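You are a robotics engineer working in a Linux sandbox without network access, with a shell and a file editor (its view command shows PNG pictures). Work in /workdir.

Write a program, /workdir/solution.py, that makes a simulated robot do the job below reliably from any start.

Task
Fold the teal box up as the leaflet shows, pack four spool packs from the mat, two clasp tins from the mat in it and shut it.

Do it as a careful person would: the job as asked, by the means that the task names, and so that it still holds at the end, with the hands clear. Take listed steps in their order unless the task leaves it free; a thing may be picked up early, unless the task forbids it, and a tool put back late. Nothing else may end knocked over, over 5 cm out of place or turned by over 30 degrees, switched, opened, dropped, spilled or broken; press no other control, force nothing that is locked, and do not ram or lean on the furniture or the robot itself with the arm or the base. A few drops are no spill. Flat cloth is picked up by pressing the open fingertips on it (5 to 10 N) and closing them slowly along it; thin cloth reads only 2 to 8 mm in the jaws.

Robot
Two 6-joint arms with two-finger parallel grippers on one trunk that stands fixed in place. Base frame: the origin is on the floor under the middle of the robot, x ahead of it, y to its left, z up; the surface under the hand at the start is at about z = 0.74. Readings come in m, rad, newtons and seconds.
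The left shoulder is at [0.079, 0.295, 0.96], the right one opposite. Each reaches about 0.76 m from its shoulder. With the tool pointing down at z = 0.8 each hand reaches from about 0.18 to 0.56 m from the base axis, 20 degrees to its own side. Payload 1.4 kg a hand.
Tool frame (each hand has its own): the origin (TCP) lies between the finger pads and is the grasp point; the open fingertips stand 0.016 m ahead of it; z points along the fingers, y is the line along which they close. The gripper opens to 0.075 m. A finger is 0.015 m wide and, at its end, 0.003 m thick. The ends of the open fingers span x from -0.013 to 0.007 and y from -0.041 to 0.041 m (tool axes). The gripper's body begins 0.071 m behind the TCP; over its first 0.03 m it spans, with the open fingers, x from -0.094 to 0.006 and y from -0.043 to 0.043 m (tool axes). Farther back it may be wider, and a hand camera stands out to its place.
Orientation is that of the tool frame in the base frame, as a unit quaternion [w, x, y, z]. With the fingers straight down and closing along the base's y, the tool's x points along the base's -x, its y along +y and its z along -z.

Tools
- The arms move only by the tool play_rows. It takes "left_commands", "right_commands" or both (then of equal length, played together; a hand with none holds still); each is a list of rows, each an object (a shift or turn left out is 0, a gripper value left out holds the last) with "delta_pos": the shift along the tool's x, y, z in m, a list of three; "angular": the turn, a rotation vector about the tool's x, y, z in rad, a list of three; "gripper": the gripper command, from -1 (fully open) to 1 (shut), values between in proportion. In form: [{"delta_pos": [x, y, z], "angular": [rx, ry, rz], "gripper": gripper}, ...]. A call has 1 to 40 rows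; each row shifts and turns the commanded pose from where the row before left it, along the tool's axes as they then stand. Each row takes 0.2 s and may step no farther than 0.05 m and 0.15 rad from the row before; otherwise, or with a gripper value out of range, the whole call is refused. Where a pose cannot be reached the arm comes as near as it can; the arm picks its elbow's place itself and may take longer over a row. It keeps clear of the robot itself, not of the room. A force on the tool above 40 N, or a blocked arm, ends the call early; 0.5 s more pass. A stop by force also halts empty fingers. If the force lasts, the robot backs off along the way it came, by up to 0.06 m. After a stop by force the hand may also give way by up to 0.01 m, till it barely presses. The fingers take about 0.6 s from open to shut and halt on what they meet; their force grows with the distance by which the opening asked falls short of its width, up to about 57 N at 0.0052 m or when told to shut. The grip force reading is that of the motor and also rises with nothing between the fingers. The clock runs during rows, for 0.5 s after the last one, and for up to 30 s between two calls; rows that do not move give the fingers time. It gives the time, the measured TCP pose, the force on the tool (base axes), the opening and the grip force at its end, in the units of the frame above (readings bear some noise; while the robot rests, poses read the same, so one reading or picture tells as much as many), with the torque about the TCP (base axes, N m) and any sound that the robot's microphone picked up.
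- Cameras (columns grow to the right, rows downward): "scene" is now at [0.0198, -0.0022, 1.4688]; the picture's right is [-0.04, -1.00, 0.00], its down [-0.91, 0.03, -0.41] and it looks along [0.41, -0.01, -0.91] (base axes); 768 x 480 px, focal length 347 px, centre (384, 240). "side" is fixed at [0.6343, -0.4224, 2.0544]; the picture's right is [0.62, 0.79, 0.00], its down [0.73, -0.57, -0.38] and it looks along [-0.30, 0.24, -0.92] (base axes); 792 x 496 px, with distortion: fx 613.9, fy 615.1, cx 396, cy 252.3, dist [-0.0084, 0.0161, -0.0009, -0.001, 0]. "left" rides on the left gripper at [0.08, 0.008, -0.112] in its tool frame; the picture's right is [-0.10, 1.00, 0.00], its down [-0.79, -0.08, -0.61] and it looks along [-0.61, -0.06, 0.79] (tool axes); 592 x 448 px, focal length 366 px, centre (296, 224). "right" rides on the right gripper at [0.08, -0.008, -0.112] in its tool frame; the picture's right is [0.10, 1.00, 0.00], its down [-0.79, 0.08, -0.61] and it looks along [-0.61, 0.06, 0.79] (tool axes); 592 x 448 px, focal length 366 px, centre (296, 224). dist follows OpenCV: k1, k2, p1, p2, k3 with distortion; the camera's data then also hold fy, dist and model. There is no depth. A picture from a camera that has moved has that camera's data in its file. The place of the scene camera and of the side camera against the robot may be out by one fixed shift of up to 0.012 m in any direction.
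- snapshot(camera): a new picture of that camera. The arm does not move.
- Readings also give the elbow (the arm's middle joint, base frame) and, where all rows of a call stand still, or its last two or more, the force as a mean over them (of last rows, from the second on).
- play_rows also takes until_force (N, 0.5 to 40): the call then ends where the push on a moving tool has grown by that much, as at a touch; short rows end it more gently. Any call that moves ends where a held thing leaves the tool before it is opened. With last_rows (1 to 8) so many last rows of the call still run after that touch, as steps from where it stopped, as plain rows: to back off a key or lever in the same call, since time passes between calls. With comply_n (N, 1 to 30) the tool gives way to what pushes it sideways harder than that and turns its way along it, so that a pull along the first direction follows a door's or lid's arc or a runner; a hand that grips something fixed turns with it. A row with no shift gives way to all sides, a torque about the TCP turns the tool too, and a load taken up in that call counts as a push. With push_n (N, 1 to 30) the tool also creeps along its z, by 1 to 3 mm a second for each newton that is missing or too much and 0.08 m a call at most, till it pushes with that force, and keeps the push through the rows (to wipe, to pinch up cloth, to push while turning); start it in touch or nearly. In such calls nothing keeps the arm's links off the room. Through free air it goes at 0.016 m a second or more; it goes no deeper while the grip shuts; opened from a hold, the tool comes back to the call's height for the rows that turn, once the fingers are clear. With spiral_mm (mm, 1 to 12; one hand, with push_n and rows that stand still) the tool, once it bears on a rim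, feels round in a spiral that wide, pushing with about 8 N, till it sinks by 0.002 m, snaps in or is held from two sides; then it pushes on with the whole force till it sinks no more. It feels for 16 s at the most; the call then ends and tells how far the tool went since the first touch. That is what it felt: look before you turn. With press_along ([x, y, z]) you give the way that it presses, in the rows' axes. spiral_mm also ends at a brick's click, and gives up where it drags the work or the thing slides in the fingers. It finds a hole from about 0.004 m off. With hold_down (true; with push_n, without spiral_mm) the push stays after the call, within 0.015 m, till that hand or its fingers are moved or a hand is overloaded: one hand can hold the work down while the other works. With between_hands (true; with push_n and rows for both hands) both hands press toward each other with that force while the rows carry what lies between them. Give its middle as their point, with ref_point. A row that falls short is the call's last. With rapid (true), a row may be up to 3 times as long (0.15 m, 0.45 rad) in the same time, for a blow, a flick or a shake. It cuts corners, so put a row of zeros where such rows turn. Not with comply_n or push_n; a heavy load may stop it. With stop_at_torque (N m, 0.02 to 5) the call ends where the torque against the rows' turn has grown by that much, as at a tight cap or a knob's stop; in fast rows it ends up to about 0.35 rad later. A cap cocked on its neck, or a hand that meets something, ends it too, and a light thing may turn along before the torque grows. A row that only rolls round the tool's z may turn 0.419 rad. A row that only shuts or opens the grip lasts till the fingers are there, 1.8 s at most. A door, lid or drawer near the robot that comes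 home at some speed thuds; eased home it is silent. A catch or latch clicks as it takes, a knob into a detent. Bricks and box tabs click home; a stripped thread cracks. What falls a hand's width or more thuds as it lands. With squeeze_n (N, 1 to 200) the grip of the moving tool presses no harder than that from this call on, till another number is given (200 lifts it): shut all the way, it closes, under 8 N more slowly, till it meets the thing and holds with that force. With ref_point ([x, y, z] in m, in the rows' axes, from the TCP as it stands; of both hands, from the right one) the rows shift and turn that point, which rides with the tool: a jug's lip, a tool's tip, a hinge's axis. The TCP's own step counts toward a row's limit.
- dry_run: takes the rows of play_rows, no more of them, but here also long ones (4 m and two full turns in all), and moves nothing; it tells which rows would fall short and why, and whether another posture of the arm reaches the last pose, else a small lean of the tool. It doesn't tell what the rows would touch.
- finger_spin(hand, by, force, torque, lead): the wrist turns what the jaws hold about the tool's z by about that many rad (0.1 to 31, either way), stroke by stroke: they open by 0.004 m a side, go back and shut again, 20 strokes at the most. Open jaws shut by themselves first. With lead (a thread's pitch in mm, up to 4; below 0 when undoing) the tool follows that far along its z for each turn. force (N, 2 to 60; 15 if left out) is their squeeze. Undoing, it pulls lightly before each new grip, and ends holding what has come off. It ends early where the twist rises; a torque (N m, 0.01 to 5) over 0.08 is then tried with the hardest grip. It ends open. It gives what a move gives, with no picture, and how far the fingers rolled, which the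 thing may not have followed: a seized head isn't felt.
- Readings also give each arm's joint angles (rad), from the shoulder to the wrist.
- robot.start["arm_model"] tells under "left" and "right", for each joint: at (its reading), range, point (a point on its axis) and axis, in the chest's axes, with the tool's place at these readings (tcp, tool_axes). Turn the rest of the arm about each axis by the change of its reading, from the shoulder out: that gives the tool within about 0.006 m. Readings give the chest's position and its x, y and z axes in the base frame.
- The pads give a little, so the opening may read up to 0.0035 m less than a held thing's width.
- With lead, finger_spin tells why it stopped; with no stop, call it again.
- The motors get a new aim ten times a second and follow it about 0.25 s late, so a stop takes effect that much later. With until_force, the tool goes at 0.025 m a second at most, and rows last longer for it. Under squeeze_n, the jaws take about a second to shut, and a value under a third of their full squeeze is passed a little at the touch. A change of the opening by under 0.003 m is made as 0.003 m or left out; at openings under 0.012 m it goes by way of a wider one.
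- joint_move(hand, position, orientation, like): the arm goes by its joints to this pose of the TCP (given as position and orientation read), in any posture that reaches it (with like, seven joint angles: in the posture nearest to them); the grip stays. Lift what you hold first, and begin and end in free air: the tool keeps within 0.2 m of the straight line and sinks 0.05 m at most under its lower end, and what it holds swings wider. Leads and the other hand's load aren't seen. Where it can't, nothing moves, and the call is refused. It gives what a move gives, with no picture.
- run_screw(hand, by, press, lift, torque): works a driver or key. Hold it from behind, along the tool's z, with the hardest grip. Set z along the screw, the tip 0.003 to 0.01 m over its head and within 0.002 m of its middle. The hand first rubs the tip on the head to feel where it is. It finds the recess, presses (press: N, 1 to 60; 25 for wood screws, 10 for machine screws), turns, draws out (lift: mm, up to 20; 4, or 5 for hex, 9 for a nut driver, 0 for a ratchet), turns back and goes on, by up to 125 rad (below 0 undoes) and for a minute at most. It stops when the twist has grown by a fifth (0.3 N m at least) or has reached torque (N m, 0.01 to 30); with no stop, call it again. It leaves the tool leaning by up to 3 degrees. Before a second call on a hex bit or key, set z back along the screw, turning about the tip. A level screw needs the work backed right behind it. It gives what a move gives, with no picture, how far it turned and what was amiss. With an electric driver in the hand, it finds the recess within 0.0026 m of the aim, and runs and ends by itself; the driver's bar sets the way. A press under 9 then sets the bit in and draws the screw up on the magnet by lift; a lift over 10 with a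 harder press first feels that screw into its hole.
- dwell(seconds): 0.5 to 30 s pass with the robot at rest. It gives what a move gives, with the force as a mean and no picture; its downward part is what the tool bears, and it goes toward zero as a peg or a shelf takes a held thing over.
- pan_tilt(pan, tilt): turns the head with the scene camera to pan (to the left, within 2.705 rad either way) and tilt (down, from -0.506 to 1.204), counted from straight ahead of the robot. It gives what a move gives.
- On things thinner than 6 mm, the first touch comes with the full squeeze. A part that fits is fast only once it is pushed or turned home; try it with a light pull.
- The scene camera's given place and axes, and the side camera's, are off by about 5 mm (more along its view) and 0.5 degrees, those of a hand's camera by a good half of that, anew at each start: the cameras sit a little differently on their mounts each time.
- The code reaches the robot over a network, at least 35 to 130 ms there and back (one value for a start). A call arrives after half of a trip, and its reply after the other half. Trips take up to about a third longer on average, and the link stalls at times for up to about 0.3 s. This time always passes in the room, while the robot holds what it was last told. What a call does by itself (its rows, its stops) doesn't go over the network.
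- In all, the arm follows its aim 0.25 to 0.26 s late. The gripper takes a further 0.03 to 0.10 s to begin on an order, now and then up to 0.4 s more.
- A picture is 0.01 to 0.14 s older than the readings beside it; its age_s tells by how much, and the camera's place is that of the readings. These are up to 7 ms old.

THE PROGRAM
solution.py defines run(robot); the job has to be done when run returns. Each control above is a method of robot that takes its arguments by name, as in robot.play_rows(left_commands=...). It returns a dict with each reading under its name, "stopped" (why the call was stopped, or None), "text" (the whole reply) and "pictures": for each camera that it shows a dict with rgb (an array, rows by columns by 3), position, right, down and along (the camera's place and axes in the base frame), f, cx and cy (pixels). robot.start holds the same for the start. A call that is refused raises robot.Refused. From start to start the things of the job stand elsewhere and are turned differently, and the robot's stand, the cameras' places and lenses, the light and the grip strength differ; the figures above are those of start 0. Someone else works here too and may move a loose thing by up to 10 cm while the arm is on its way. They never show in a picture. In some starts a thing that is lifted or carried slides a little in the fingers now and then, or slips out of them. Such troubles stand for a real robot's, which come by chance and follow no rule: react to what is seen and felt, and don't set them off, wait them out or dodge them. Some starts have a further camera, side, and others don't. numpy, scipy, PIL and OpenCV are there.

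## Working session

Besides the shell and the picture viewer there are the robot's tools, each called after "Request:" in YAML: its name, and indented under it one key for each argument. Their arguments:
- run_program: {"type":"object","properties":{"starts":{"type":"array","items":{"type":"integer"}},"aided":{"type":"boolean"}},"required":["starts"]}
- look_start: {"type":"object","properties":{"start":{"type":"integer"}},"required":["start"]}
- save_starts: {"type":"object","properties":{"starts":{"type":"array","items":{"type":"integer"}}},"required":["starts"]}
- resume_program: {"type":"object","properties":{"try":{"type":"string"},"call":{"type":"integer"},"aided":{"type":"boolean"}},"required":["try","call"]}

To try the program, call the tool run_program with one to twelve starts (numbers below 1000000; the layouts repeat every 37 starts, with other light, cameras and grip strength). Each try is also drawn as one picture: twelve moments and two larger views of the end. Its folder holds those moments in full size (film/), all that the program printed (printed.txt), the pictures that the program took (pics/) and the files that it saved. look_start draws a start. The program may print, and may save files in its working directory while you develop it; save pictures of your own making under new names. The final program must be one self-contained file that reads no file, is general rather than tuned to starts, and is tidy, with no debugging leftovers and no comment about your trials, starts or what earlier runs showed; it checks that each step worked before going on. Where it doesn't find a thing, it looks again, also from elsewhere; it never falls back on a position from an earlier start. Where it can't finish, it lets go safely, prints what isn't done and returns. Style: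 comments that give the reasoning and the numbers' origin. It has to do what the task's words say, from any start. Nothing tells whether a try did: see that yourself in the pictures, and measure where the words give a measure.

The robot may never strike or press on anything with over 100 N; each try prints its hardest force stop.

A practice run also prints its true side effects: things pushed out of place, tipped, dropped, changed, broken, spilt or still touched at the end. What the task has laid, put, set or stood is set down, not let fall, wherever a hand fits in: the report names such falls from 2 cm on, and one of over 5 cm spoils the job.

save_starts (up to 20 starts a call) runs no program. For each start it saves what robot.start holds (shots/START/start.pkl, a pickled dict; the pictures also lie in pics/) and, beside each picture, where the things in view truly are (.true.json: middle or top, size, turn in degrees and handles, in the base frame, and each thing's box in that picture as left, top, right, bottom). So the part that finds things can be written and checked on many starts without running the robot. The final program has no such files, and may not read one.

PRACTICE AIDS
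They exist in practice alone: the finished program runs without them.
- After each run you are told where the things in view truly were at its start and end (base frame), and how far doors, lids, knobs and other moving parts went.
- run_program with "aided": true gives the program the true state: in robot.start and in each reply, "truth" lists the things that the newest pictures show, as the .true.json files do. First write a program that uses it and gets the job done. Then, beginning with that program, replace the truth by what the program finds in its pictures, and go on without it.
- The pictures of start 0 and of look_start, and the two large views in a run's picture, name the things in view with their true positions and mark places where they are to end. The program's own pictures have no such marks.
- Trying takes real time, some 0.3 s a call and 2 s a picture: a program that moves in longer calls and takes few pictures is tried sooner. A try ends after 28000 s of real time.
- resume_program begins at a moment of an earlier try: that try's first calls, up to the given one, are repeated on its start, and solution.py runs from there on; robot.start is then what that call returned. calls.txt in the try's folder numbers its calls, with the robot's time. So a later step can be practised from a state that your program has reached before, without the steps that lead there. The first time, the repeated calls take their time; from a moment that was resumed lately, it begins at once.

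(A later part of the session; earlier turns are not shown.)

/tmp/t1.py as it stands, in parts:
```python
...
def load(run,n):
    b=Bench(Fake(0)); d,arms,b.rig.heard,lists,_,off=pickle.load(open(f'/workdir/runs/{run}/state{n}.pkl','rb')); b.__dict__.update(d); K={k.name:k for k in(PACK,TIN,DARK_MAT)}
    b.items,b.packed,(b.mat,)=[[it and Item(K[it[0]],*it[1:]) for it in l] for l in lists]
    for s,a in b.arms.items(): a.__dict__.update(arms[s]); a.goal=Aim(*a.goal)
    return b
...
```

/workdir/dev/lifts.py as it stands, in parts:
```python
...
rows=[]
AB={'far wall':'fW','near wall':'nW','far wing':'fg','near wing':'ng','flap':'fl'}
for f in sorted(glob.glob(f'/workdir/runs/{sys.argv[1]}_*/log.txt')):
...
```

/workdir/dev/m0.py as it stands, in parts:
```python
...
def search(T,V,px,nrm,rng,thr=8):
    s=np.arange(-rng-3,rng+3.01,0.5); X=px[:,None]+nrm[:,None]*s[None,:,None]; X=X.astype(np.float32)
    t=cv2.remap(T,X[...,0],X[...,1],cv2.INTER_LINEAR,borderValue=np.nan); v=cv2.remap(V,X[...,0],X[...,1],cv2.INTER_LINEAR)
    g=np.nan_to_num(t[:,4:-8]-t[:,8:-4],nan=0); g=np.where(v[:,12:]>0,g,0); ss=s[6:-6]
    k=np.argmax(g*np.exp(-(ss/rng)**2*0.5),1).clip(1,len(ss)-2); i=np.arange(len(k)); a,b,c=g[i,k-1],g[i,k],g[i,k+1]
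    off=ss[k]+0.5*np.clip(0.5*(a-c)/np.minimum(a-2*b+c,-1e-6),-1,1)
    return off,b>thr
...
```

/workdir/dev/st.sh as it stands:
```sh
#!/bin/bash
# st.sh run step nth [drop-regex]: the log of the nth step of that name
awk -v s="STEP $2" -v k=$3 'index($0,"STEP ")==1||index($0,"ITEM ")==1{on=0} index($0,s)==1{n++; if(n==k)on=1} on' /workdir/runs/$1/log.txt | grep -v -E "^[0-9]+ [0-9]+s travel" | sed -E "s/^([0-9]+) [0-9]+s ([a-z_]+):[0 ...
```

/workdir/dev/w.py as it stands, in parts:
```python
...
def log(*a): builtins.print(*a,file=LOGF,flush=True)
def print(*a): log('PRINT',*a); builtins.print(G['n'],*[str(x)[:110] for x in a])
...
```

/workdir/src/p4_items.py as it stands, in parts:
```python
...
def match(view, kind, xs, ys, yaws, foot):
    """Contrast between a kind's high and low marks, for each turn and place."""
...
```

```bash
cd /workdir; sed -n 114,137p runs/106_start63/log.txt | cut -c1-130; grep -h "carry:1873" runs/106_start*/log.txt | sed -E 's/.* e\(([^)]*)\).*/\1/' | awk '{d=sqrt($1^2+$2^2); print int(d/3)*3}' | sort -n | uniq -c | tr '\n' ';'; grep -h -B3 "^[0-9]* *! stopped.*40 N" runs/106_start{0,40,68}/log.txt | grep -A3 -E " (land|lift):" | cut -c1-140 | head -24
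```

```text
163 393s travel:1039<come:1207 R(-96 3 76) e(1 3 -1) g37.5/0 F(0 -1 3) 
166 398s carry:1872<perform:2159 R(-95 3 33) e(2 3 -1) g2.5/26 F(-1 0 4) [452 -348 30] nW=89 nfe=-11 nbe=-12
167 400s carry:1873<perform:2159 R(-157 -0 34) e(4 -1 0) g2.5/26 F(5 -5 -2) [398 -377 32] nW=88 nfe=-11 nbe=-12
168 403s carry:1874<perform:2159 R(-159 2 81) e(2 1 -0) g30.7/0 F(0 0 -5) [398 -377 32] nW=86 nfe=-11 nbe=-12
169 406s travel:1039<park:1047 R(-209 -26 260) e(-0 -1 1) g30.7/0 F(1 -1 -4) 
171 LOOK [390 -390 32] nW=87 nfe=-5 nbe=-4 | err [-1 -1 -0] nfe=7 nbe=8 | items 6 0 ov 0.98 5s/490s
STEP far wall m=1.90 s=1.03 r-1,-12 fW=16
172 412s travel:1039<come:1207 R(123 3 39) e(2 3 -2) g66.8/0 F(-11 9 1) 
175 415s land:1491<lift:1528 R(122 3 10) e(1 3 0) g66.8/0 F(-2 0 2) [398 -377 32] nW=86 nfe=-11 nbe=-12
176 418s land:1493<lift:1528 lag70/8 R(122 4 -0) e(2 4 2) g66.8/0 F(6 -6 22) [398 -377 32] nW=86 nfe=-11 nbe=-12
177 420s lift:1530<stroke:1583 lag68/11 R(121 3 -0) e(-1 3 2) g59.5/11 F(-1 1 19) [399 -376 32] nW=86 nfe=-11 nbe=-12
178 427s lift:1535<stroke:1583 R(111 0 19) e(-2 0 -2) g44.0/0 F(6 -3 8) [398 -379 32] fW=8 nW=86 nfe=-11 nbe=-12
179 430s let_go:1501<lift:1536 R(125 1 64) e(1 1 1) g75.0/0 F(-1 0 -4) [398 -379 32] fW=8 nW=86 nfe=-11 nbe=-12
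180 435s travel:1039<park:1047 R(-213 -22 260) e(-0 1 1) g75.0/0 F(2 -7 4) 
182 LOOK [390 -392 32] fW=5 nW=87 nfe=-5 nbe=-4 | err [-0 -1 -0] fW=-4 nfe=7 nbe=8 | items 6 0 ov 0.98 7s/523s
STEP far wall m=3.97 s=1.10 r-1,0 fW=21
183 441s travel:1039<come:1207 R(122 5 39) e(0 5 -2) g67.0/0 F(-9 7 1) 
186 444s land:1491<lift:1528 R(124 3 11) e(3 3 2) g67.0/0 F(1 0 3) [398 -379 32] fW=8 nW=86 nfe=-11 nbe=-12
187 446s land:1493<lift:1528 R(120 5 -1) e(2 5 2) g67.0/0 F(3 1 18) [398 -379 32] fW=8 nW=86 nfe=-11 nbe=-12
188 448s lift:1530<stroke:1583 R(120 5 -1) e(0 5 1) g59.0/9 F(-4 7 16) [399 -379 32] fW=8 nW=86 nfe=-11 nbe=-12
189 455s lift:1535<stroke:1583 R(110 1 21) e(-2 1 -0) g47.8/11 F(5 -2 10) [392 -385 31] fW=48 nW=86 nfe=-11 nbe=-12
190 458s let_go:1501<lift:1536 R(123 1 64) e(1 1 1) g72.7/0 F(0 -1 -3) [393 -385 31] fW=22 nW=86 nfe=-11 nbe=-12
191 463s travel:1039<park:1047 R(-213 -23 259) e(-2 -2 0) g72.7/0 F(2 -6 4) 
193 LOOK [385 -398 31] fW=23 nW=87 nfe=-5 nbe=-4 | err [-0 0 0] fW=2 nfe=7 nbe=8 | items 6 0 ov 0.98 6s/555s
     81 0;     46 3;      3 6;      1 9;      1 12;      1 15;      3 18;632 1651s land:1491<lift:1528 R(-114 -232 9) e(-1 4 -1) g59.0/0 F(-1 -1 4) [399 -109 0] fW=89 nW=89 ffe=90 nfe=90 fbe=89 nbe=89 FW=90 wt=80 
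633 1654s land:1493<lift:1528 R(-118 -233 1) e(-6 3 3) g58.9/0 F(-0 1 27) [399 -109 0] fW=89 nW=89 ffe=90 nfe=90 fbe=89 nbe=89 FW=90 wt=80 i
634    ! stopped in row 3 (right hand): the force on the tool passed its limit at 40 N (the readings are from after the stop); the commanded
--
652 1697s travel:1039<come:1207 R(-114 -235 40) e(-1 1 -0) g59.0/0 F(-1 -2 4) 
655 1700s land:1491<lift:1528 R(-114 -235 9) e(-1 1 -0) g59.0/0 F(-1 -1 4) [398 -109 0] fW=89 nW=89 ffe=90 nfe=90 fbe=89 nbe=89 FW=90 wt=80 
656 1703s land:1493<lift:1528 R(-115 -234 2) e(-3 2 5) g58.9/0 F(0 -1 27) [398 -109 0] fW=89 nW=89 ffe=90 nfe=90 fbe=89 nbe=89 FW=90 wt=80 i
657    ! stopped in row 2 (right hand): the force on the tool passed its limit at 40 N (the readings are from after the stop); the commanded
--
108 290s travel:1039<come:1207 R(-118 -0 44) e(3 -0 2) g66.6/0 F(4 -4 -0) 
111 292s land:1491<lift:1528 R(-122 2 10) e(-0 2 0) g66.6/0 F(-0 -1 5) [368 -198 15] fW=86 ffe=-14 fbe=-14
112 295s land:1493<lift:1528 R(-125 5 3) e(-4 5 5) g66.5/0 F(-2 -4 30) [368 -197 15] fW=86 ffe=-14 fbe=-14
113    ! stopped in row 3 (right hand): the force on the tool passed its limit at 40 N (the readings are from after the stop); the commanded
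--
122 313s travel:1039<come:1207 R(-121 2 36) e(-4 2 -0) g74.8/0 F(1 -2 3) 
125 315s land:1491<prise:1508 R(-117 1 10) e(-0 1 1) g74.8/0 F(-0 -1 4) [369 -196 14] fW=86 ffe=-14 fbe=-14
126 318s land:1493<prise:1508 R(-120 4 3) e(-4 4 6) g74.7/0 F(-0 -5 30) [370 -196 14] fW=86 ffe=-14 fbe=-14
127    ! stopped in row 4 (right hand): the force on the tool passed its limit at 40 N (the readings are from after the stop); the commanded
--
145 364s travel:1039<come:1207 R(-121 2 42) e(0 2 1) g66.8/0 F(2 -1 4) 
148 367s land:1491<lift:1528 R(-122 1 9) e(-1 1 -0) g66.8/0 F(1 1 4) [389 -173 -6] fW=86 ffe=-14 fbe=-14
149 370s land:1493<lift:1528 R(-122 1 3) e(-1 1 6) g66.5/0 F(-1 1 27) [389 -173 -6] fW=86 ffe=-14 fbe=-14
150    ! stopped in row 5 (right hand): the force on the tool passed its limit at 40 N (the readings are from after the stop); the commanded
--
```

```bash
cd /workdir; for s in 68 41; do grep -B5 "PRINT spool pack.*meet" runs/106_start$s/log.txt | grep -v park | cut -c1-210 | sed -E 's/ (fW|nW|ffe|nfe|fbe|nbe|FW|wt|iw|BW|fl|fg|ng)=[0-9-]+//g' | head -14; done; grep -h "^ITEM" runs/106_start68/log.txt | cut -c1-140
```

```text
   est [('s', 266, 123, 77), ('s', 279, 219, 86), ('s', 367, 209, 81), ('s', 317, -289, 24), ('c', 443, 105, 83), ('c', 455, 200, 84)]
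   true [('s', -38, -62, 3, 1, 0), ('s', 137, 413, 5, 62, 0), ('s', 88, 333, 5, 53, 0), ('c', 287, 320, 5, 58, 0), ('c', 237, 240, 5, 58, 0), ('s', 211, 366, 5, 56, 0)]
ITEM spool pack right 8 s=0.97 [ 0.266  0.123 77.     0.005] -13.0 -> [ 0.389 -0.252 24.748  0.003] -65.25181295274184
756 1996s travel:1039<move_item:2125 R(89 335 94) e(0 2 2) g75.0/0 F(-6 -6 0) 
761 2000s lower:2105<move_item:2133 R(84 338 60) e(1 -2 1) g75.0/0 F(-0 -0 0) [329 -223 25]
PRINT spool pack: right hand out of reach, approached as far as the arm can: row 5 (row 5: the arm would meet the robot's body; short by 0.009 m and 0.0 rad)
--
   est [('s', 266, 124, 77), ('s', 278, 219, 86), ('s', 367, 209, 81), ('c', 443, 105, 83), ('c', 455, 200, 84)]
   true [('s', -38, -62, 3, 1, 0), ('s', 137, 413, 5, 62, 0), ('s', 88, 333, 5, 53, 0), ('c', 287, 320, 5, 58, 0), ('c', 237, 240, 5, 58, 0), ('s', 211, 366, 5, 56, 0)]
ITEM spool pack right 8 s=0.87 [ 0.266  0.124 77.     0.005] -13.0 -> [ 0.389 -0.252 24.75   0.003] -65.24968249851342
772 2028s travel:1039<move_item:2125 R(86 334 91) e(-3 1 -0) g75.0/0 F(-8 -8 -0) 
777 2032s lower:2105<move_item:2133 R(84 337 59) e(1 -2 1) g75.0/0 F(0 0 0) [329 -223 25]
PRINT spool pack: right hand out of reach, approached as far as the arm can: row 5 (row 5: the arm would meet the robot's body; short by 0.009 m and 0.0 rad)
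--
744 1998s move_item:2144<move_item:2387 L(98 420 51) e(1 -0 -2) g56.8/16 F(4 -5 -3) [328 -219 13]
745 2000s lower:2105<set_down:2117 L(98 419 49) e(1 -1 1) g56.8/16 F(-1 -1 4) [328 -219 13]
746 2002s lower:2108<set_down:2117 L(96 420 14) e(0 -0 3) g56.8/17 F(0 -2 6) [328 -219 13]
747 2003s set_down:2119<move_item:2145 L(96 420 14) e(0 -0 3) g56.8/17 F(-1 -1 7) [328 -219 13]
748 2006s set_down:2122<move_item:2145 L(95 423 86) e(-1 3 -1) g65.8/0 F(-0 0 -5) [328 -219 13]
PRINT spool pack: left hand out of reach, approached as far as the arm can: row 7 (row 7: the arm would meet the robot's body; short by 0.004 m and 0.0 rad)
--
768 2046s move_item:2144<move_item:2387 L(97 419 51) e(-0 -0 -2) g57.2/16 F(5 -5 -3) [328 -219 13]
769 2047s lower:2105<set_down:2117 L(96 419 47) e(-1 -0 -1) g57.2/16 F(1 -2 3) [328 -219 13]
770 2049s lower:2108<set_down:2117 L(99 418 14) e(1 -1 1) g57.2/16 F(-1 -1 3) [328 -219 13]
771 2050s set_down:2119<move_item:2145 L(98 418 13) e(1 -1 1) g57.2/16 F(0 -1 4) [328 -219 13]
772 2053s set_down:2122<move_item:2145 L(99 421 88) e(2 1 0) g66.0/0 F(-0 0 -5) [328 -219 13]
PRINT spool pack: left hand out of reach, approached as far as the arm can: row 7 (row 7: the arm would meet the robot's body; short by 0.005 m and 0.0 rad)
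--
ITEM spool pack right 8 s=1.03 [ 0.355  0.114 88.     0.005] 178.0 -> [ 0.316 -0.286 25.004  0.003] -64.99550470527498
ITEM spool pack right 8 s=0.97 [ 0.266  0.123 77.     0.005] -13.0 -> [ 0.389 -0.252 24.748  0.003] -65.25181295274184
ITEM spool pack right 8 s=0.87 [ 0.266  0.124 77.     0.005] -13.0 -> [ 0.389 -0.252 24.75   0.003] -65.24968249851342
ITEM spool pack right 8 s=0.77 [ 0.266  0.123 77.     0.005] -13.0 -> [ 0.389 -0.252 24.743  0.003] -65.2567022884135
ITEM spool pack right 16 s=0.76 [ 0.266  0.123 77.     0.005] -13.0 -> [ 0.389 -0.252 24.753  0.003] -65.24682209093304
ITEM spool pack right 8 s=0.68 [ 0.266  0.123 77.     0.005] -13.0 -> [ 0.389 -0.252 24.737  0.003] -65.26271444091992
ITEM spool pack right 16 s=0.65 [ 0.266  0.124 77.     0.005] -13.0 -> [ 0.389 -0.252 24.802  0.003] -65.19780732459708
ITEM spool pack right 8 s=0.57 [ 0.266  0.124 77.     0.005] -13.0 -> [ 0.389 -0.252 24.771  0.003] -65.22894101932712
ITEM spool pack right 16 s=0.55 [ 0.266  0.124 77.     0.005] -13.0 -> [ 0.389 -0.252 24.707  0.003] -65.29268408978288
ITEM spool pack right 8 s=0.48 [ 0.266  0.123 77.     0.005] -13.0 -> [ 0.389 -0.252 24.975  0.003] -65.02505634794537
ITEM spool pack right 16 s=0.46 [ 0.266  0.124 77.     0.005] -13.0 -> [ 0.389 -0.252 24.885  0.003] -65.1148069144126
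ITEM spool pack right 24 s=1.03 [ 0.266  0.123 77.     0.005] -13.0 -> [ 0.28 -0.   60.    0.  ] -30
ITEM spool pack right 0 s=1.01 [ 0.285 -0.004 60.     0.   ] 150.0 -> [ 0.389 -0.252 24.627  0.003] -65.37283161163398
ITEM spool pack right 24 s=1.00 [ 0.252 -0.079 58.     0.   ] -32.0 -> [ 0.28 -0.   60.    0.  ] -30
ITEM spool pack right 24 s=0.90 [ 0.252 -0.079 58.     0.   ] -32.0 -> [ 0.28 -0.   60.    0.  ] -30
ITEM spool pack right 32 s=0.89 [ 0.252 -0.079 58.     0.   ] -32.0 -> [ 0.28 -0.   60.    0.  ] -30
ITEM spool pack right 8 s=0.97 [ 0.282 -0.007 60.     0.   ] -30.0 -> [ 0.389 -0.252 24.616  0.003] -65.38363057455611
ITEM spool pack right 0 s=0.91 [ 0.282 -0.006 60.     0.   ] 150.0 -> [ 0.389 -0.252 24.888  0.003] -65.11201820420533
ITEM spool pack left 32 s=0.87 [ 0.367  0.209 81.     0.005] 171.0 -> [ 0.297 -0.243 24.792  0.003] 114.79159913928268
ITEM spool pack left 0 s=1.09 [ 0.279  0.219 86.     0.005] 176.0 -> [ 0.28 -0.   90.    0.  ] 180
ITEM spool pack right 0 s=0.92 [ 0.28   0.004 92.     0.   ] 182.0 -> [ 0.369 -0.209 24.823  0.003] -65.17727999978482
ITEM clasp tin right 24 s=0.96 [ 0.443  0.105 83.     0.005] 223.0 -> [ 0.347 -0.162 24.86   0.003] -65.14044154159883
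ITEM clasp tin left 24 s=0.87 [ 0.455  0.2   84.     0.005] 164.0 -> [ 0.275 -0.195 24.721  0.003] 114.72122357900615
```

```bash
cd /workdir; cat > /tmp/t2.py <<'E'
import pickle,glob,re,numpy as np,collections
D=collections.defaultdict(list)
for f in glob.glob('/workdir/runs/106_start*/look*.pkl'):
    est,T,off,_=pickle.load(open(f,'rb'))
    if T.get('lid',0)>5: continue
    for k in('far wing','near wing','flap','far wall','near wall'):
        if T.get(k,0)>(45 if k=='flap' else 75) and T.get('back wall',0)<5 and (('wall' not in k) or T.get('front wall',0)<80): D[k].append(est[k]-T[k])
for k,v in D.items(): print(k,len(v),np.percentile(v,[0,5,25,50,75,95,100]).round(1))
E
python3 /tmp/t2.py; for s in 0 13 40 41 57 68 63; do echo "== $s"; awk '/^STEP /{st=$0; sub(/ m=[^ ]* s=[^ ]*/,"",st); st=substr(st,6,24)} /LOOK/{ if(st~/wing|flap/) {match(prev,/(fl=[0-9-]+ )?(fg=[0-9-]+ )?(ng=[0-9-]+)? *$/); printf "%s -> %s; ", st, substr(prev,RSTART)}} /^[0-9]+ [0-9]+s (overbend|let_go)/{prev=$0} /STAGE raise_back/{exit}' runs/106_start$s/log.txt | sed -E 's/ (ng|fg|fl)=[0-9]* *->/ ->/g; s/near wing/N/g; s/far wing/F/g'; echo; done
```

```text
far wall 234 [-0.   0.4  1.1  1.4  1.7  2.3  3.2]
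near wall 227 [-3.7 -2.7 -1.9 -1.4 -0.9  1.   2. ]
near wing 61 [-5.7 -5.2 -3.5 -2.9 -1.8  2.4  4.2]
far wing 59 [0.5 0.9 2.  2.7 3.2 4.6 5.4]
flap 9 [0.2 0.4 1.  2.  3.2 3.3 3.4]
== 0
N r-1,0 -> ; N r+1,0 -> ng=5; N r+1,0 -> ng=5; N r-1,0 -> ng=12; N r-1,0 -> ng=24; N r+1,30 -> ng=89; F r-1,-12 -> fg=20 ng=89; F r-1,0 -> fg=35 ng=89; F r-1,0 -> fg=88 ng=88; flap r+1,0 -> fl=19 fg=82 ng=88; F r-1,0 -> fl=19 fg=91 ng=88; flap r+1,15 -> fl=64 fg=91 ng=88; 
== 13
N r+1,15 -> ng=9; N r+1,30 -> ng=9; N r+1,30 -> ng=22; F r+1,0 -> fg=7 ng=22; F r+1,0 -> fg=23 ng=22; F r+1,0 -> fg=88 ng=22; N r+1,43 -> fg=88 ng=87; N r+1,43 -> fg=88 ng=91; flap r+1,0 -> fl=10 fg=82 ng=91; F r-1,0 -> fl=10 fg=90 ng=90; flap r+1,0 -> fl=25 fg=82 ng=90; F r-1,15 -> fl=25 fg=92 ng=90; flap r+1,15 -> fl=64 fg=91 ng=90; 
== 40
N r+1,0 -> ng=19; F r-1,-12 -> fg=11 ng=19; F r-1,0 -> fg=24 ng=19; N r+1,0 -> fg=24 ng=32; F r-1,0 -> fg=20 ng=32; N r+1,30 -> fg=20 ng=88; F r-1,15 -> fg=89 ng=88; N r+1,30 -> fg=89 ng=90; flap r+1,0 -> fl=13 fg=84 ng=90; flap r+1,0 -> fl=27 fg=83 ng=90; F r-1,0 -> fl=27 fg=91 ng=89; flap r+1,0 -> fl=64 fg=90 ng=89; 
== 41
N r+1,0 -> ng=10; N r+1,0 -> ng=26; F r-1,-12 -> fg=20 ng=26; F r-1,0 -> fg=88 ng=26; N r+1,30 -> fg=88 ng=88; N r+1,15 -> fg=88 ng=90; flap r+1,0 -> fl=17 fg=81 ng=90; F r-1,0 -> fl=17 fg=90 ng=90; flap r+1,0 -> fl=33 fg=83 ng=90; flap r+1,0 -> fl=59 fg=83 ng=90; 
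== 57
N r+1,15 -> ng=10; N r+1,15 -> ng=24; F r+1,0 -> fg=11 ng=24; F r+1,0 -> fg=27 ng=24; F r+1,0 -> fg=88 ng=24; N r+1,30 -> fg=88 ng=87; N r+1,30 -> fg=88 ng=88; N r+1,30 -> fg=88 ng=89; flap r+1,0 -> fl=9 fg=82 ng=88; F r-1,0 -> fl=9 fg=91 ng=88; flap r+1,0 -> fl=20 fg=84 ng=88; flap r+1,0 -> fl=35 fg=84 ng=88; flap r+1,0 -> fl=62 fg=84 ng=88; 
== 68
N r+1,0 -> ; N r+1,0 -> ng=6; N r+1,0 -> ng=11; N r+1,0 -> ng=26; F r-1,0 -> fg=7 ng=26; F r-1,0 -> fg=24 ng=26; F r-1,0 -> fg=88 ng=26; N r+1,30 -> fg=88 ng=88; N r+1,30 -> fg=88 ng=89; flap r+1,-12 -> fl=6 fg=70 ng=89; F r-1,0 -> fl=6 fg=90 ng=89; flap r+1,0 -> fl=9 fg=90 ng=89; flap r+1,0 -> fl=23 fg=85 ng=89; flap r+1,0 -> fl=64 fg=85 ng=89; 
== 63
N r+1,30 -> ; N r+1,0 -> ng=5; N r+1,30 -> ng=5; N r+1,15 -> ng=22; N r+1,30 -> ng=87; F r+1,-12 -> fg=11 ng=87; F r+1,-12 -> fg=26 ng=87; F r-1,30 -> fg=88 ng=87; 
```

```bash
cd /workdir; W=140 dev/st.sh 106_start9 "inner wall" 1 | tail -22; W=140 dev/st.sh 106_start43 "inner wall" 1 | sed -n '8,26p'
```

```text
489 L(-1 70 43) e(-1 -0 1) g42.0/2 F(-5 10 6) [402 -210 -1] FW=90 wt=66 iw=36
490 lag72/23 L(-2 71 33) e(-2 1 -3) g39.2/2 F(-3 6 9) [402 -210 -1] FW=90 wt=70 iw=56
491 lag63/21 L(-4 73 22) e(-4 3 -9) g36.5/1 F(-3 5 5) [402 -210 -1] FW=90 wt=72 iw=75
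492 L(-8 73 17) e(-8 1 -10) g29.9/1 F(-4 6 5) [402 -210 -1] FW=88 wt=75 iw=78
493 unbrace R(-91 -82 97) e(-3 2 -0) g74.8/0 F(-0 2 -5) [403 -209 -1] FW=88 wt=76 iw=78
494 squeeze_home L(-5 78 9) e(-5 5 -6) g28.4/2 F(-5 9 3) [403 -205 -1] FW=88 wt=76 iw=83
495 squeeze_home L(-4 77 6) e(-4 5 -5) g28.4/2 F(-6 11 3) [404 -205 -1] FW=88 wt=75 iw=83
496 squeeze_home L(-4 83 6) e(-4 2 -5) g18.3/3 F(-6 11 3) [404 -206 -1] FW=89 wt=75 iw=95
497 squeeze_home L(-3 83 7) e(-3 -0 -4) g16.5/1 F(7 -11 0) [404 -206 -1] FW=89 wt=70 iw=102
498 squeeze_home L(-2 84 8) e(-2 -2 -3) g10.3/6 F(7 -13 -0) [404 -208 -1] FW=90 wt=69 iw=109
499    ! stopped in row 3 (left hand): the held thing left the tool; the commanded pose is now the measured one None
500 squeeze_home L(-2 84 8) e(-2 -2 -3) g9.2/6 F(6 -12 0) R(-90 -85 98) e(-2 -1 1) g74.8/0 F(-1 1 -5) [405 -208 -1] FW=90 wt=70 iw=110
501 squeeze_home L(0 83 17) e(0 3 1) g14.5/2 F(1 1 -3) [407 -207 -1 T3] FW=90 wt=68 iw=106
502 squeeze_home lag81/21 L(-3 87 6) e(-3 2 -5) g8.6/34 F(-4 4 15) [405 -205 -1] FW=90 wt=72 iw=109
503 squeeze_home L(0 84 26) e(0 2 -4) g16.1/2 F(-1 -1 -5) [408 -205 -1 T4] FW=89 wt=68 iw=104
504 squeeze_home lag66/18 L(-9 97 7) e(-9 10 -18) g9.0/16 F(-1 -1 13) [398 -195 -2] FW=90 wt=70 iw=110
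505 squeeze_home L(-4 93 14) e(-4 0 -2) g16.3/2 F(3 -8 -4) [401 -195 -2 T1] FW=89 wt=68 iw=104
506 squeeze_home lag81/21 L(-6 99 6) e(-6 2 -5) g8.6/33 F(-4 4 15) [402 -193 -1] FW=90 wt=71 iw=109
507 squeeze_home L(0 95 28) e(0 0 -2) g15.6/0 F(0 1 -4) [403 -195 -1] FW=90 wt=71 iw=108
508 squeeze_home lag88/23 L(-2 97 26) e(-2 -2 1) g8.8/26 F(-1 1 16) [402 -195 -1] FW=90 wt=71 iw=109
509 squeeze_home L(3 101 103) e(3 2 1) g64.9/0 F(1 -1 -4) [405 -197 -2] FW=52 wt=44 iw=65
514 LOOK [408 -204 -2] FW=52 wt=79 iw=31 | err [1 -0 -0] wt=35 iw=-34 
335 L(0 74 59) e(0 0 4) g46.3/1 F(-1 4 5) [399 -145 0] FW=90 wt=47 iw=10
336 L(-1 71 53) e(-1 -1 5) g46.3/2 F(-6 11 6) [399 -145 0] FW=90 wt=60 iw=11
337 L(1 70 47) e(1 -0 4) g43.4/1 F(-7 12 8) [399 -145 0] FW=90 wt=69 iw=22
338 lag62/20 L(1 72 33) e(1 2 -3) g39.8/2 F(-3 4 7) [399 -145 0] FW=90 wt=72 iw=54
339 L(-2 72 23) e(-2 3 -8) g37.1/2 F(-3 4 6) [399 -145 0] FW=89 wt=74 iw=68
340 L(-4 73 19) e(-4 1 -8) g31.7/2 F(-5 6 4) [399 -145 0] FW=89 wt=75 iw=76
341 unbrace R(-91 -83 94) e(-1 1 -3) g75.1/0 F(-1 2 -4) [398 -141 0] FW=88 wt=78 iw=74
342 squeeze_home L(-6 80 8) e(-6 8 -7) g27.5/2 F(-9 8 3) [398 -138 0] FW=88 wt=82 iw=78
343 squeeze_home L(-4 78 5) e(-4 6 -6) g28.4/2 F(-8 10 4) [400 -140 0] FW=88 wt=80 iw=78
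344    ! stopped in row 3 (left hand): the held thing left the tool; the commanded pose is now the measured one None
345 squeeze_home L(-4 78 6) e(-4 -4 -5) g20.2/7 F(-4 8 2) R(-92 -84 96) e(-1 0 -1) g75.1/0 F(1 2 -4) [400 -143 0] FW=89 wt=80 iw=88
346    ! stopped in row 4 (left hand): the held thing left the tool; the commanded pose is now the measured one None
347 squeeze_home L(-4 82 6) e(-4 -2 -5) g15.7/0 F(5 -7 -2) R(-92 -85 97) e(-2 -1 -0) g75.1/0 F(1 2 -5) [400 -147 0] FW=90 wt=71 iw=108
348 squeeze_home L(-2 84 7) e(-2 -2 -4) g11.9/0 F(7 -11 -2) [401 -144 0] FW=90 wt=71 iw=108
349 squeeze_home L(-0 87 7) e(-0 -1 -4) g8.8/22 F(6 -10 -2) [402 -141 0] FW=90 wt=72 iw=108
350 squeeze_home L(0 82 13) e(0 -1 -3) g15.8/0 F(2 -1 -4) [402 -142 0] FW=90 wt=72 iw=107
351 squeeze_home lag78/19 L(1 90 13) e(1 3 2) g8.6/33 F(2 -4 18) [403 -139 0] FW=90 wt=72 iw=108
352    ! stopped in row 2 (left hand): the force on the tool passed its limit at 40 N (the readings are from after the stop); the commanded 
352 squeeze_home L(-2 91 5) e(0 0 0) g13.0/2 F(1 -1 2) [403 -135 1] FW=90 wt=70 iw=109
```

```bash
cd /workdir; for s in 0 13 40 41 57 63 68; do echo "== $s"; grep -E "squeeze_home|! None click" runs/106_start$s/log.txt | awk '/STAGE crease_lid/{exit}{print}' | sed -E 's/^([0-9]+) [0-9]+s squeeze_home:([0-9]+)<[a-z]+:[0-9]+ (lag[0-9\/]+ )?[LR]\(([^)]*)\) e\([^)]*\) (g[^ ]*) F\([^)]*\).*(FW=[0-9]+) (wt=[0-9]+) (iw=[0-9]+).*/\1 (\4) \5 \6 \7 \8;/; s/^[0-9]+ +! None/**/' | sed -E 's/\(-?[0-9]+ /(/; s/FW=|wt=|iw=//g' | tail -24 | tr '\n' ' ' | cut -c1-900; echo; done
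```

```text
== 0
551 1481s squeeze_home:1767<stroke:1812 L(41 71) e(5 -13 60) g19.7/41 F(-3 -5 19) [392 -123 0] fW=87 nW=88 ffe=92 nfe=91 fbe=90 nbe=90 90 68 -3 552 1482s squeeze_home:1767<stroke:1812 lag62/9 L(41 73) e(5 -15 62) g17.9/49 F(-5 -3 20) [392 -123 0] fW=87 nW=88 ffe=92 nfe=91 fbe=90 nbe=90 90 66 -3 555 (40 12) g15.8/0 52 48 14; 585 (75 15) g29.0/2 89 97 56; 586 (76 10) g29.0/2 89 97 59; 588 (79 6) g21.0/2 89 79 88; 589 (82 6) g16.2/0 90 70 105; 591 (84 6) g11.8/7 90 70 107; 593 (86 6) g9.1/8 90 71 110; 594 (82 14) g15.7/0 90 76 103; 595 (86 14) g8.6/36 90 77 104; 596 (92 4) g12.6/0 90 78 101; 612 (81 8) g28.6/0 90 78 101; 613 (66 3) g28.6/0 90 78 101; 614 (67 5) g21.4/0 90 78 101; 615 (67 4) g16.5/0 90 78 101; 616 (70 5) g12.5/0 90 79 100; 617 (71 4) g9.4/3 90 79 101; 618 (66 15) g16.2/0 90 79 100; 619 (70 16) g8.8/35 90 80 101; 620 (67 29) g15.7/0 90 80 100; ** click, click 621 (71 30) g9.0

== 13
386 (77 10) g27.8/1 89 98 60; 387 (73 8) g27.8/2 89 97 61; 388 (69 12) g23.8/20 89 91 71; 389 (68 13) g17.8/17 89 78 91; 390 (70 11) g13.2/13 89 71 103; 391 (71 12) g10.6/11 90 70 108; 392 (66 20) g15.6/0 90 70 108; 393 (68 18) g8.6/31 90 71 109; 394 (63 29) g15.6/0 90 77 102; 395 (67 24) g8.9/30 90 78 102; ** click, click 396 (63 20) g15.8/0 90 81 98; 397 (67 17) g8.9/38 90 81 99; 398 (73 104) g64.8/0 90 82 98; 

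== 40
597 (71 6) g29.1/0 90 77 102; 598 (71 6) g21.1/0 90 77 102; 599 (73 6) g16.1/0 90 77 102; 600 (74 5) g12.2/0 90 77 102; 601 (77 7) g9.3/6 90 78 103; 602 (71 14) g16.2/0 90 77 102; 603 (76 13) g8.7/33 90 78 102; 604 (73 29) g15.8/0 90 78 101; 605 (78 28) g9.0/26 90 79 101; 606 (72 16) g16.1/0 90 79 100; 607 (80 15) g8.9/32 90 80 101; 608 (76 5) g12.7/0 90 79 100; 619 (78 10) g28.6/0 90 79 100; 620 (71 5) g28.6/0 90 79 100; 621 (72 6) g20.8/0 90 79 100; 622 (73 6) g15.9/0 90 79 100; 623 (76 7) g11.8/1 90 79 100; 624 (77 6) g9.3/4 90 80 101; 625 (72 16) g16.1/0 90 79 100; 626 (79 13) g8.9/34 90 80 100; 627 (77 31) g15.8/0 90 80 100; ** click, click 628 (79 29) g9.0/24 90 80 100; 629 (84 103) g65.0/0 90 80 100; 

== 41
504 (44 66) g25.7/0 88 78 9; 543 (71 17) g28.6/1 90 98 55; 544 (72 13) g28.6/2 90 98 58; 545 (67 13) g22.2/13 89 90 72; 547 (73 12) g16.1/0 90 70 109; 548 (78 7) g12.1/0 90 70 109; 549 (78 8) g9.9/10 90 69 109; 550 (76 17) g16.1/0 90 70 109; 551 (74 13) g8.8/29 90 71 109; 552 (72 29) g15.6/0 90 76 103; 553 (73 25) g8.8/29 90 77 103; 554 (83 6) g12.8/0 90 79 100; 570 (77 9) g29.0/0 90 79 100; 571 (70 4) g29.3/0 90 79 100; 572 (71 4) g21.1/0 90 79 100; 573 (73 4) g16.3/0 90 79 100; 574 (73 4) g12.1/0 90 79 100; 575 (75 4) g9.2/6 90 80 101; 576 (71 14) g16.3/1 90 79 100; 577 (73 11) g8.8/35 90 80 100; 578 (69 28) g15.6/0 90 80 99; ** click, click 579 (73 24) g8.8/29 90 80 100; 580 (81 102) g65.3/0 90 80 99; 

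== 57
449 (73 12) g16.7/0 52 52 16; 450 (77 3) g0.0/0 52 52 16; 451 (71 29) g16.7/0 51 52 16; 452 (87 4) g0.0/17 51 52 16; 453 (78 104) g65.1/0 41 47 15; 478 (74 15) g27.5/1 89 97 58; 479 (74 11) g28.1/2 89 97 59; 480 (71 12) g24.0/21 89 94 66; 481 (71 13) g17.5/16 89 78 91; 482 (72 13) g14.0/14 89 72 101; 483 (73 13) g10.8/17 90 70 107; 484 (66 16) g15.9/0 90 70 107; 485 (72 14) g8.6/35 90 73 108; 486 (68 29) g15.7/0 90 77 102; 487 (72 26) g8.9/31 90 78 102; 488 (84 5) g12.7/0 90 80 99; 504 (88 4) g28.9/0 90 80 99; 505 (75 2) g28.9/0 90 80 99; 506 (80 4) g21.3/0 90 80 99; 507 (80 5) g16.5/0 90 80 99; ** click, click 508 (81 5) g11.6/0 90 80 99; 511 (84 6) g8.9/28 90 83 98; 512 (86 103) g65.1/0 90 82 97; 

== 63
440 (71 17) g27.8/2 90 98 56; 441 (71 13) g25.0/11 89 95 65; 442 (64 15) g23.0/24 89 92 70; 443 (62 14) g18.0/21 89 79 89; 445 (72 8) g12.3/0 90 81 98; 446 (74 8) g9.5/5 90 82 99; 447 (79 105) g65.5/0 90 82 97; 

== 68
493 (74 30) g16.5/0 90 70 106; 494 (77 28) g9.2/16 90 69 109; 495 (71 16) g16.3/0 90 69 109; 496 (76 13) g8.5/40 90 71 109; 497 (74 3) g12.5/0 90 74 106; 510 (79 11) g28.5/0 90 75 104; 511 (70 4) g28.5/0 90 75 104; 512 (71 5) g20.8/0 90 76 104; 513 (74 4) g15.8/0 90 76 103; 514 (76 5) g11.8/0 90 76 103; 515 (79 5) g8.8/28 90 78 103; 516 (74 15) g15.8/0 90 78 101; 517 (80 11) g8.8/33 90 78 102; 518 (77 3) g12.7/0 90 79 100; 538 (79 12) g29.0/0 90 79 100; 539 (70 5) g29.0/0 90 79 100; 540 (71 5) g21.3/0 90 79 100; 541 (73 4) g16.3/0 90 79 100; 542 (75 5) g12.3/0 90 79 100; 543 (78 6) g9.2/5 90 80 101; 544 (74 15) g16.3/0 90 79 100; 545 (79 11) g9.0/22 90 80 100; 546 (76 3) g13.0/0 90 80 99; ** click, click 
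```

```bash
cd /workdir; cat > /tmp/t3.py <<'E'
import re,glob,sys
for f in sorted(glob.glob(f'/workdir/runs/{sys.argv[1]}_start*/log.txt')):
    out=[];cur=None
    for l in open(f):
        if l.startswith('STEP '):
            cur=dict(n=l[5:10],way=re.search(r's=\S+ (\S+)',l)[1],wt=0,iw=0,p='') if re.match('STEP (front wall|inner wall|wall top)',l) else None
        elif cur and 'LOOK' in l:
            a,b=l.split('| err'); g=lambda s,k:int((re.search(k+r'=(-?\d+)',s) or [0,0])[1])
            out.append('%s %s max%d/%d rest%d/%d est%d/%d%s'%(cur['n'][0],cur['way'].replace('-1,',''),cur['wt'],cur['iw'],g(a,' wt')-g(b,' wt'),g(a,' iw')-g(b,' iw'),g(a,' wt'),g(a,' iw'),cur['p'])); cur=None
        elif cur:
            if l.startswith('PRINT'): cur['p']='!'
            for k in('wt','iw'):
                m=re.search(' '+k+r'=(\d+)',l)
                if m: cur[k]=max(cur[k],int(m[1]))
    print(f.split('start')[1][:-8],'; '.join(out))
E
python3 /tmp/t3.py 106
```

```text
0 w r20/l0 max28/13 rest11/1 est16/-4!; w r20/l0 max31/10 rest14/1 est19/-6!; w r20/l0 max31/10 rest31/0 est33/2!; f l20/r24 max70/10 rest38/1 est35/-8; f l20/r24 max66/7 rest39/3 est29/0; f l20/r24 max66/7 rest39/1 est36/-8; f l20/r24 max66/7 rest38/2 est38/-9; f l20/r24 max65/7 rest39/2 est39/-10; f l20/r24 max65/7 rest39/2 est29/2; i l20/r24 max70/14 rest47/14 est57/0!; i l20/r24 max97/110 rest79/101 est83/97!
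13 w r20/l0 max64/12 rest35/1 est35/5; f l20/r24 max97/11 rest56/0 est54/0; i l30/r24 max98/109 rest83/97 est83/97
40 w r20/l0 max62/12 rest33/0 est35/0; f l20/r12 max60/8 rest33/2 est31/0; f l20/r12 max53/5 rest33/1 est36/-6; f l20/r24 max67/10 rest36/1 est36/-3; f l20/r24 max74/16 rest42/4 est45/-3!; i l20/r24 max47/4 rest42/2 est45/-4!; f l20/r24 max68/9 rest42/4 est42/2; i l20/r24 max88/56 rest51/31 est73/4!; i l20/r24 max92/109 rest77/102 est83/97!
41 w r20/l0 max59/11 rest29/1 est29/3!; f l20/r24 max72/16 rest40/3 est38/0; f l20/r24 max70/9 rest41/4 est44/-3; f l20/r24 max69/9 rest42/4 est44/-3; f l20/r24 max71/9 rest42/4 est49/-9; f l20/r24 max69/8 rest42/5 est40/0; i l30/r24 max79/15 rest46/4 est53/-8!; i l20/r24 max98/109 rest79/100 est83/97!
43 w r8/l0 max12/12 rest1/2 est5/0!; w r20/l0 max57/12 rest29/1 est37/-6; f l20/r12 max81/22 rest46/9 est64/-11!
44 w r20/l15 max20/13 rest8/0 est12/0; w r20/l15 max22/12 rest9/1 est16/-3!; w r20/l15 max22/11 rest9/2 est12/2!; w r20/l15 max21/10 rest9/2 est13/0!; w r20/l15 max21/10 rest9/1 est14/-4!; w r20/l15 max22/11 rest9/1 est19/-7!; w r20/l15 max22/10 rest9/1 est5/9!; w r20/l15 max22/10 rest10/2 est15/0!; w r20/l15 max23/11 rest10/1 est16/-2; w r20/l15 max23/11 rest11/2 est16/0
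57 w r20/l0 max33/22 rest15/9 est25/0; f l20/r24 max60/19 rest33/9 est42/-4; f l20/r24 max64/18 rest37/10 est42/0; f l20/r24 max73/19 rest38/9 est51/-8!; f l20/r24 max62/14 rest39/9 est41/3; i l20/r24 max96/37 rest47/15 est50/9; i l20/r24 max98/108 rest80/99 est83/97!
59 w r20/l0 max14/52 rest1/26 est33/-3; f l20/r24 max16/67 rest5/38 est38/3; f l20/r24 max13/65 rest5/37 est40/0; f l20/r24 max13/67 rest5/38 est45/-5; f l20/r24 max13/64 rest5/37 est36/4; f l20/r24 max13/64 rest5/37 est35/5; f l20/r24 max14/66 rest5/38 est44/-6; i l20/r24 max10/119 rest1/70 est60/13!
63 w r20/l0 max34/11 rest27/-1 est36/-4; f l20/r12 max60/6 rest34/-2 est39/0; f l20/r12 max82/17 rest46/6 est55/-9; f l20/r12 max84/19 rest47/8 est45/8; i l30/r24 max98/99 rest83/97 est83/97
66 
68 w r8/l0 max12/12 rest0/1 est0/4!; w r8/l0 max13/12 rest2/0 est6/0; w r8/l0 max13/13 rest0/1 est0/3; w r20/l0 max66/13 rest35/1 est35/7; f l20/r24 max81/9 rest48/2 est44/0; f l20/r24 max88/7 rest51/2 est51/-3; f l20/r24 max82/6 rest51/1 est54/-5; i l20/r24 max98/110 rest70/109 est83/97!
9 w r20/l0 max31/11 rest13/1 est16/-2!; w r20/l0 max45/10 rest20/1 est18/3!; f l20/r24 max60/10 rest34/2 est30/0; f l20/r24 max66/9 rest37/0 est35/0; f l20/r24 max63/7 rest37/2 est46/-11; f l20/r24 max66/9 rest38/1 est46/-11; f l20/r33 max74/45 rest42/23 est63/-2; i l30/r24 max76/110 rest44/65 est79/31; i l30/r24 max71/112 rest44/65 est75/36
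```

```bash
cd /workdir; W=120 dev/st.sh 106_start0 "front wall" 2 | sed -n '1p;4,16p';  W=120 dev/st.sh 106_start13 "front wall" 1 | sed -n '1p;4,16p'; W=120 dev/st.sh 106_start68 "front wall" 2 | sed -n '1p;4,16p'
```

```text
STEP front wall m=1.79 s=1.12 l-1,20/r-1,24 FW=52 wt=56 iw=5
392 brace R(-77 -35 6) e(-4 0 6) g51.4/16 F(-8 1 22) [408 -262 -7] FW=49 wt=38
395 L(-22 106 96) e(-2 -1 2) g52.2/0 F(-9 7 2) [408 -262 -7] FW=51 wt=38
396 L(-25 71 113) e(-5 -9 8) g52.2/0 F(-8 8 1) [408 -262 -7] FW=71 wt=45 iw=2
397 L(-24 47 104) e(-4 -1 -1) g52.2/0 F(-8 9 3) [408 -262 -7] FW=82 wt=56 iw=4
398 L(-24 38 94) e(-4 0 -4) g52.0/0 F(-7 9 5) [408 -262 -7] FW=86 wt=66 iw=7
399 L(-24 35 93) e(-4 5 6) g52.2/0 F(-12 16 10) [408 -262 -7] FW=88 wt=63 iw=7
400 lag84/19 L(-24 34 93) e(-4 7 18) g52.3/0 F(-11 15 15) [408 -263 -7] FW=89 wt=63 iw=7
401 lag112/26 L(-24 32 92) e(-4 4 25) g52.3/1 F(-4 9 19) [408 -263 -7] FW=89 wt=64 iw=7
402 lag113/27 L(-23 32 92) e(-3 5 25) g52.5/1 F(-7 11 18) [408 -263 -7] FW=90 wt=64 iw=7
403 L(-17 138 142) e(3 -1 2) g52.2/0 F(7 -6 -3) [409 -263 -7] FW=51 wt=38
404 unbrace R(-87 -84 96) e(-1 -0 -1) g74.7/0 F(1 2 -5) [410 -263 -7] FW=50 wt=38
409 LOOK [403 -260 -7] FW=56 wt=29 | err [3 -2 0] FW=6 wt=-10 iw=-3 
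STEP front wall m=1.33 s=1.05 l-1,20/r-1,24 FW=52 wt=56 iw=5
338 brace R(-77 -32 6) e(-3 3 5) g49.9/4 F(-7 -0 20) [482 -253 0] wt=33
341 L(-24 151 36) e(-4 -2 2) g52.1/0 F(-7 5 3) [482 -253 0] wt=33
342 L(-22 140 60) e(-2 -3 -0) g52.3/1 F(-0 2 -7) [482 -253 0] FW=12 wt=44 iw=3
343 L(-22 127 73) e(-2 0 -5) g52.3/1 F(1 3 -7) [482 -253 0] FW=22 wt=52 iw=5
344 L(-22 104 91) e(-2 -0 -4) g52.1/1 F(-7 9 1) [482 -253 0] FW=42 wt=54 iw=6
345 L(-18 69 110) e(2 -4 8) g52.1/1 F(-9 10 2) [482 -253 0] FW=53 wt=65 iw=9
346 L(-16 46 98) e(4 4 -2) g51.8/0 F(-7 10 4) [482 -253 0] FW=63 wt=79 iw=9
347 L(-17 42 93) e(3 4 -6) g51.8/0 F(-7 10 5) [482 -253 0] FW=64 wt=85 iw=9
348 L(-17 40 86) e(3 10 -2) g51.8/0 F(-10 15 8) [482 -253 0] FW=63 wt=91 iw=9
349 L(-14 34 79) e(6 7 4) g51.8/0 F(-8 13 10) [482 -253 0] FW=66 wt=97 iw=10
350 lag83/16 L(-12 34 79) e(8 6 12) g51.6/0 F(-2 5 12) [482 -253 0] FW=67 wt=97 iw=10
351 lag89/19 L(-12 34 78) e(8 6 11) g51.6/0 F(-1 4 12) [482 -253 0] FW=67 wt=96 iw=11
352 L(-20 139 140) e(0 0 0) g52.1/0 F(8 -6 -2) [482 -253 0] FW=37 wt=56
STEP front wall m=1.94 s=1.14 l-1,20/r-1,24 FW=52 wt=56 iw=5
392 brace R(-76 -34 3) e(-4 1 3) g53.5/4 F(-6 -1 20) [413 -299 -8] FW=41 wt=47
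395 L(-20 110 90) e(-0 -1 2) g51.7/0 F(-9 6 2) [413 -299 -8] FW=43 wt=47
396 L(-23 65 106) e(-3 -6 5) g51.7/0 F(-9 9 3) [413 -299 -8] FW=58 wt=71 iw=4
397 L(-23 44 91) e(-3 4 -7) g51.7/0 F(-9 10 4) [413 -299 -8] FW=68 wt=84 iw=7
398 L(-22 40 90) e(-2 4 -6) g51.7/0 F(-11 13 6) [413 -299 -8] FW=71 wt=86 iw=7
399 L(-23 40 87) e(-3 10 -0) g51.5/0 F(-12 17 10) [413 -299 -8] FW=71 wt=86 iw=7
400 lag67/11 L(-22 38 87) e(-2 11 12) g51.7/0 F(-11 17 13) [413 -300 -8] FW=72 wt=86 iw=7
401 lag96/20 L(-20 36 87) e(-0 9 20) g51.7/0 F(-2 10 15) [413 -300 -8] FW=73 wt=87 iw=7
402 lag109/24 L(-21 35 86) e(-1 8 19) g52.0/1 F(-6 13 17) [413 -301 -8] FW=73 wt=88 iw=7
403 L(-17 140 142) e(3 0 2) g51.7/0 F(8 -7 -3) [413 -301 -8] FW=43 wt=51
404 unbrace R(-84 -83 97) e(2 1 -0) g75.0/0 F(-3 4 -3) [415 -301 -8] FW=42 wt=51
409 LOOK [413 -294 -8] FW=44 wt=51 iw=-3 | err [1 -1 -0] FW=2 iw=-5 
```

```bash
cd /workdir; for a in "59 1" "57 1" "13 1" "68 2"; do set -- $a; W=110 dev/st.sh 106_start$1 "wall top" $2 | head -12 | grep -v "L(5[0-9] 2[0-9][0-9] [0-9][0-9]) e" ; done
```

```text
STEP wall top m=2.60 s=1.15 r-1,20/l-1,0 wt=28
302 land R(-22 165 9) e(-2 0 -0) g74.7/0 F(0 0 4) [457 -253 16]
303 land lag67/18 R(-21 169 0) e(-1 5 3) g74.5/0 F(0 -1 22) [457 -253 16]
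304 prise lag76/24 R(-23 174 -0) e(-3 5 2) g58.1/12 F(-4 2 19) [457 -250 16]
305 prise lag72/21 R(-21 172 10) e(-1 -1 2) g53.8/4 F(3 5 17) [457 -250 16] wt=9 iw=11
306 L(49 206 32) e(-3 2 -3) g37.0/0 F(-5 5 4) [457 -250 16] wt=9 iw=11
307 L(52 177 25) e(-0 6 -5) g37.2/2 F(-2 6 -6) [457 -250 16] wt=9 iw=11
308 lag69/20 R(-21 174 12) e(-1 2 3) g60.4/0 F(4 3 16) [456 -252 15] wt=11 iw=12
309 lag64/14 L(52 149 54) e(0 -4 1) g37.4/2 F(-2 5 -7) [454 -255 14] wt=14 iw=52
310 L(54 236 106) e(2 -1 0) g37.0/0 F(6 -5 -2) [454 -255 14] iw=26
311 R(-19 185 73) e(1 3 0) g74.9/0 F(-1 -1 -5) [454 -255 14] iw=26
316 LOOK [447 -246 13] FW=-6 wt=33 iw=-3 | err [1 -0 -1] FW=-6 wt=32 iw=-29 
STEP wall top m=2.34 s=1.15 r-1,20/l-1,0 wt=28
280 REFUSED joint_move it found no way there; nothing moved
281 land R(-20 169 14) e(0 4 4) g75.1/0 F(-2 0 5) [461 -274 16]
282 land lag72/20 R(-16 168 4) e(4 7 7) g74.8/0 F(-1 4 22) [461 -274 16]
283 prise lag79/24 R(-17 172 5) e(3 4 7) g57.5/5 F(-2 1 20) [461 -273 16]
284 prise lag71/20 R(-18 169 13) e(2 -2 5) g55.4/8 F(3 4 19) [461 -273 15] wt=10 iw=10
286 L(53 175 26) e(1 4 -3) g37.3/2 F(-2 4 -6) [461 -274 15] wt=11 iw=11
287 lag72/21 R(-17 173 16) e(3 2 6) g61.8/0 F(1 1 18) [461 -274 15] wt=11 iw=11
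288 lag60/16 L(55 153 53) e(3 -0 -0) g37.3/2 F(-1 6 -5) [458 -278 14] wt=33 iw=22
289 L(55 236 108) e(3 -1 3) g37.0/0 F(6 -6 -3) [458 -278 14] wt=15 iw=9
290 R(-19 180 73) e(1 2 -0) g73.2/0 F(1 -2 -4) [458 -277 14] wt=14 iw=9
STEP wall top m=1.85 s=1.13 r-1,20/l-1,0 wt=28
308 REFUSED joint_move it found no way there; nothing moved
309 land R(-22 167 10) e(-2 2 0) g74.4/0 F(1 -0 4) [423 -330 7]
310 land R(-22 166 4) e(-2 3 6) g74.4/0 F(-1 1 23) [423 -330 7]
311 prise lag67/21 R(-22 169 3) e(-2 3 6) g61.7/5 F(-4 -1 22) [423 -327 7]
312 prise lag63/19 R(-23 168 13) e(-3 1 4) g57.6/4 F(3 5 18) [423 -327 7] wt=11 iw=11
313 L(49 204 37) e(-3 -1 1) g37.0/0 F(-7 6 3) [423 -327 7] wt=11 iw=11
314 L(52 175 27) e(0 5 -3) g37.2/1 F(-5 6 -4) [423 -327 7] wt=12 iw=11
315 R(-20 172 16) e(-0 3 7) g64.3/0 F(1 -0 18) [423 -327 7] wt=12 iw=11
316 L(53 144 64) e(1 -9 11) g37.2/1 F(-10 12 -1) [422 -329 6] wt=64 iw=12
317 L(53 237 104) e(1 0 -1) g37.0/0 F(8 -6 -2) [422 -329 6] wt=34
318 R(-18 178 74) e(2 1 1) g73.0/0 F(-0 -1 -5) [422 -329 6] wt=34
STEP wall top m=1.32 s=0.65 r-1,8/l-1,0 wt=28
287 REFUSED joint_move it found no way there; nothing moved
288 land R(-19 164 12) e(1 -1 3) g74.7/0 F(0 -2 7) [390 -325 8]
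289 land R(-19 164 1) e(1 -2 3) g74.5/0 F(-0 -2 22) [390 -325 8]
290 prise R(-19 167 -0) e(1 3 2) g66.0/16 F(1 6 19) [389 -325 8]
291 prise R(-18 164 11) e(2 -1 1) g64.8/8 F(3 5 17) [390 -325 8] wt=12 iw=12
293 L(52 174 29) e(-0 3 -1) g37.2/2 F(-4 6 -4) [390 -325 8] wt=13 iw=12
294 R(-18 165 12) e(2 1 2) g70.7/0 F(3 1 15) [389 -327 8] wt=12 iw=11
295 lag86/22 L(53 173 29) e(1 20 -24) g36.2/0 F(-6 13 -7) [387 -331 7] wt=12 iw=10
296 L(52 238 104) e(0 2 -1) g36.7/0 F(5 -5 -3) [387 -331 7]
297 R(-34 156 61) e(-14 -11 -12) g74.5/0 F(3 -1 -11) [387 -332 7]
```

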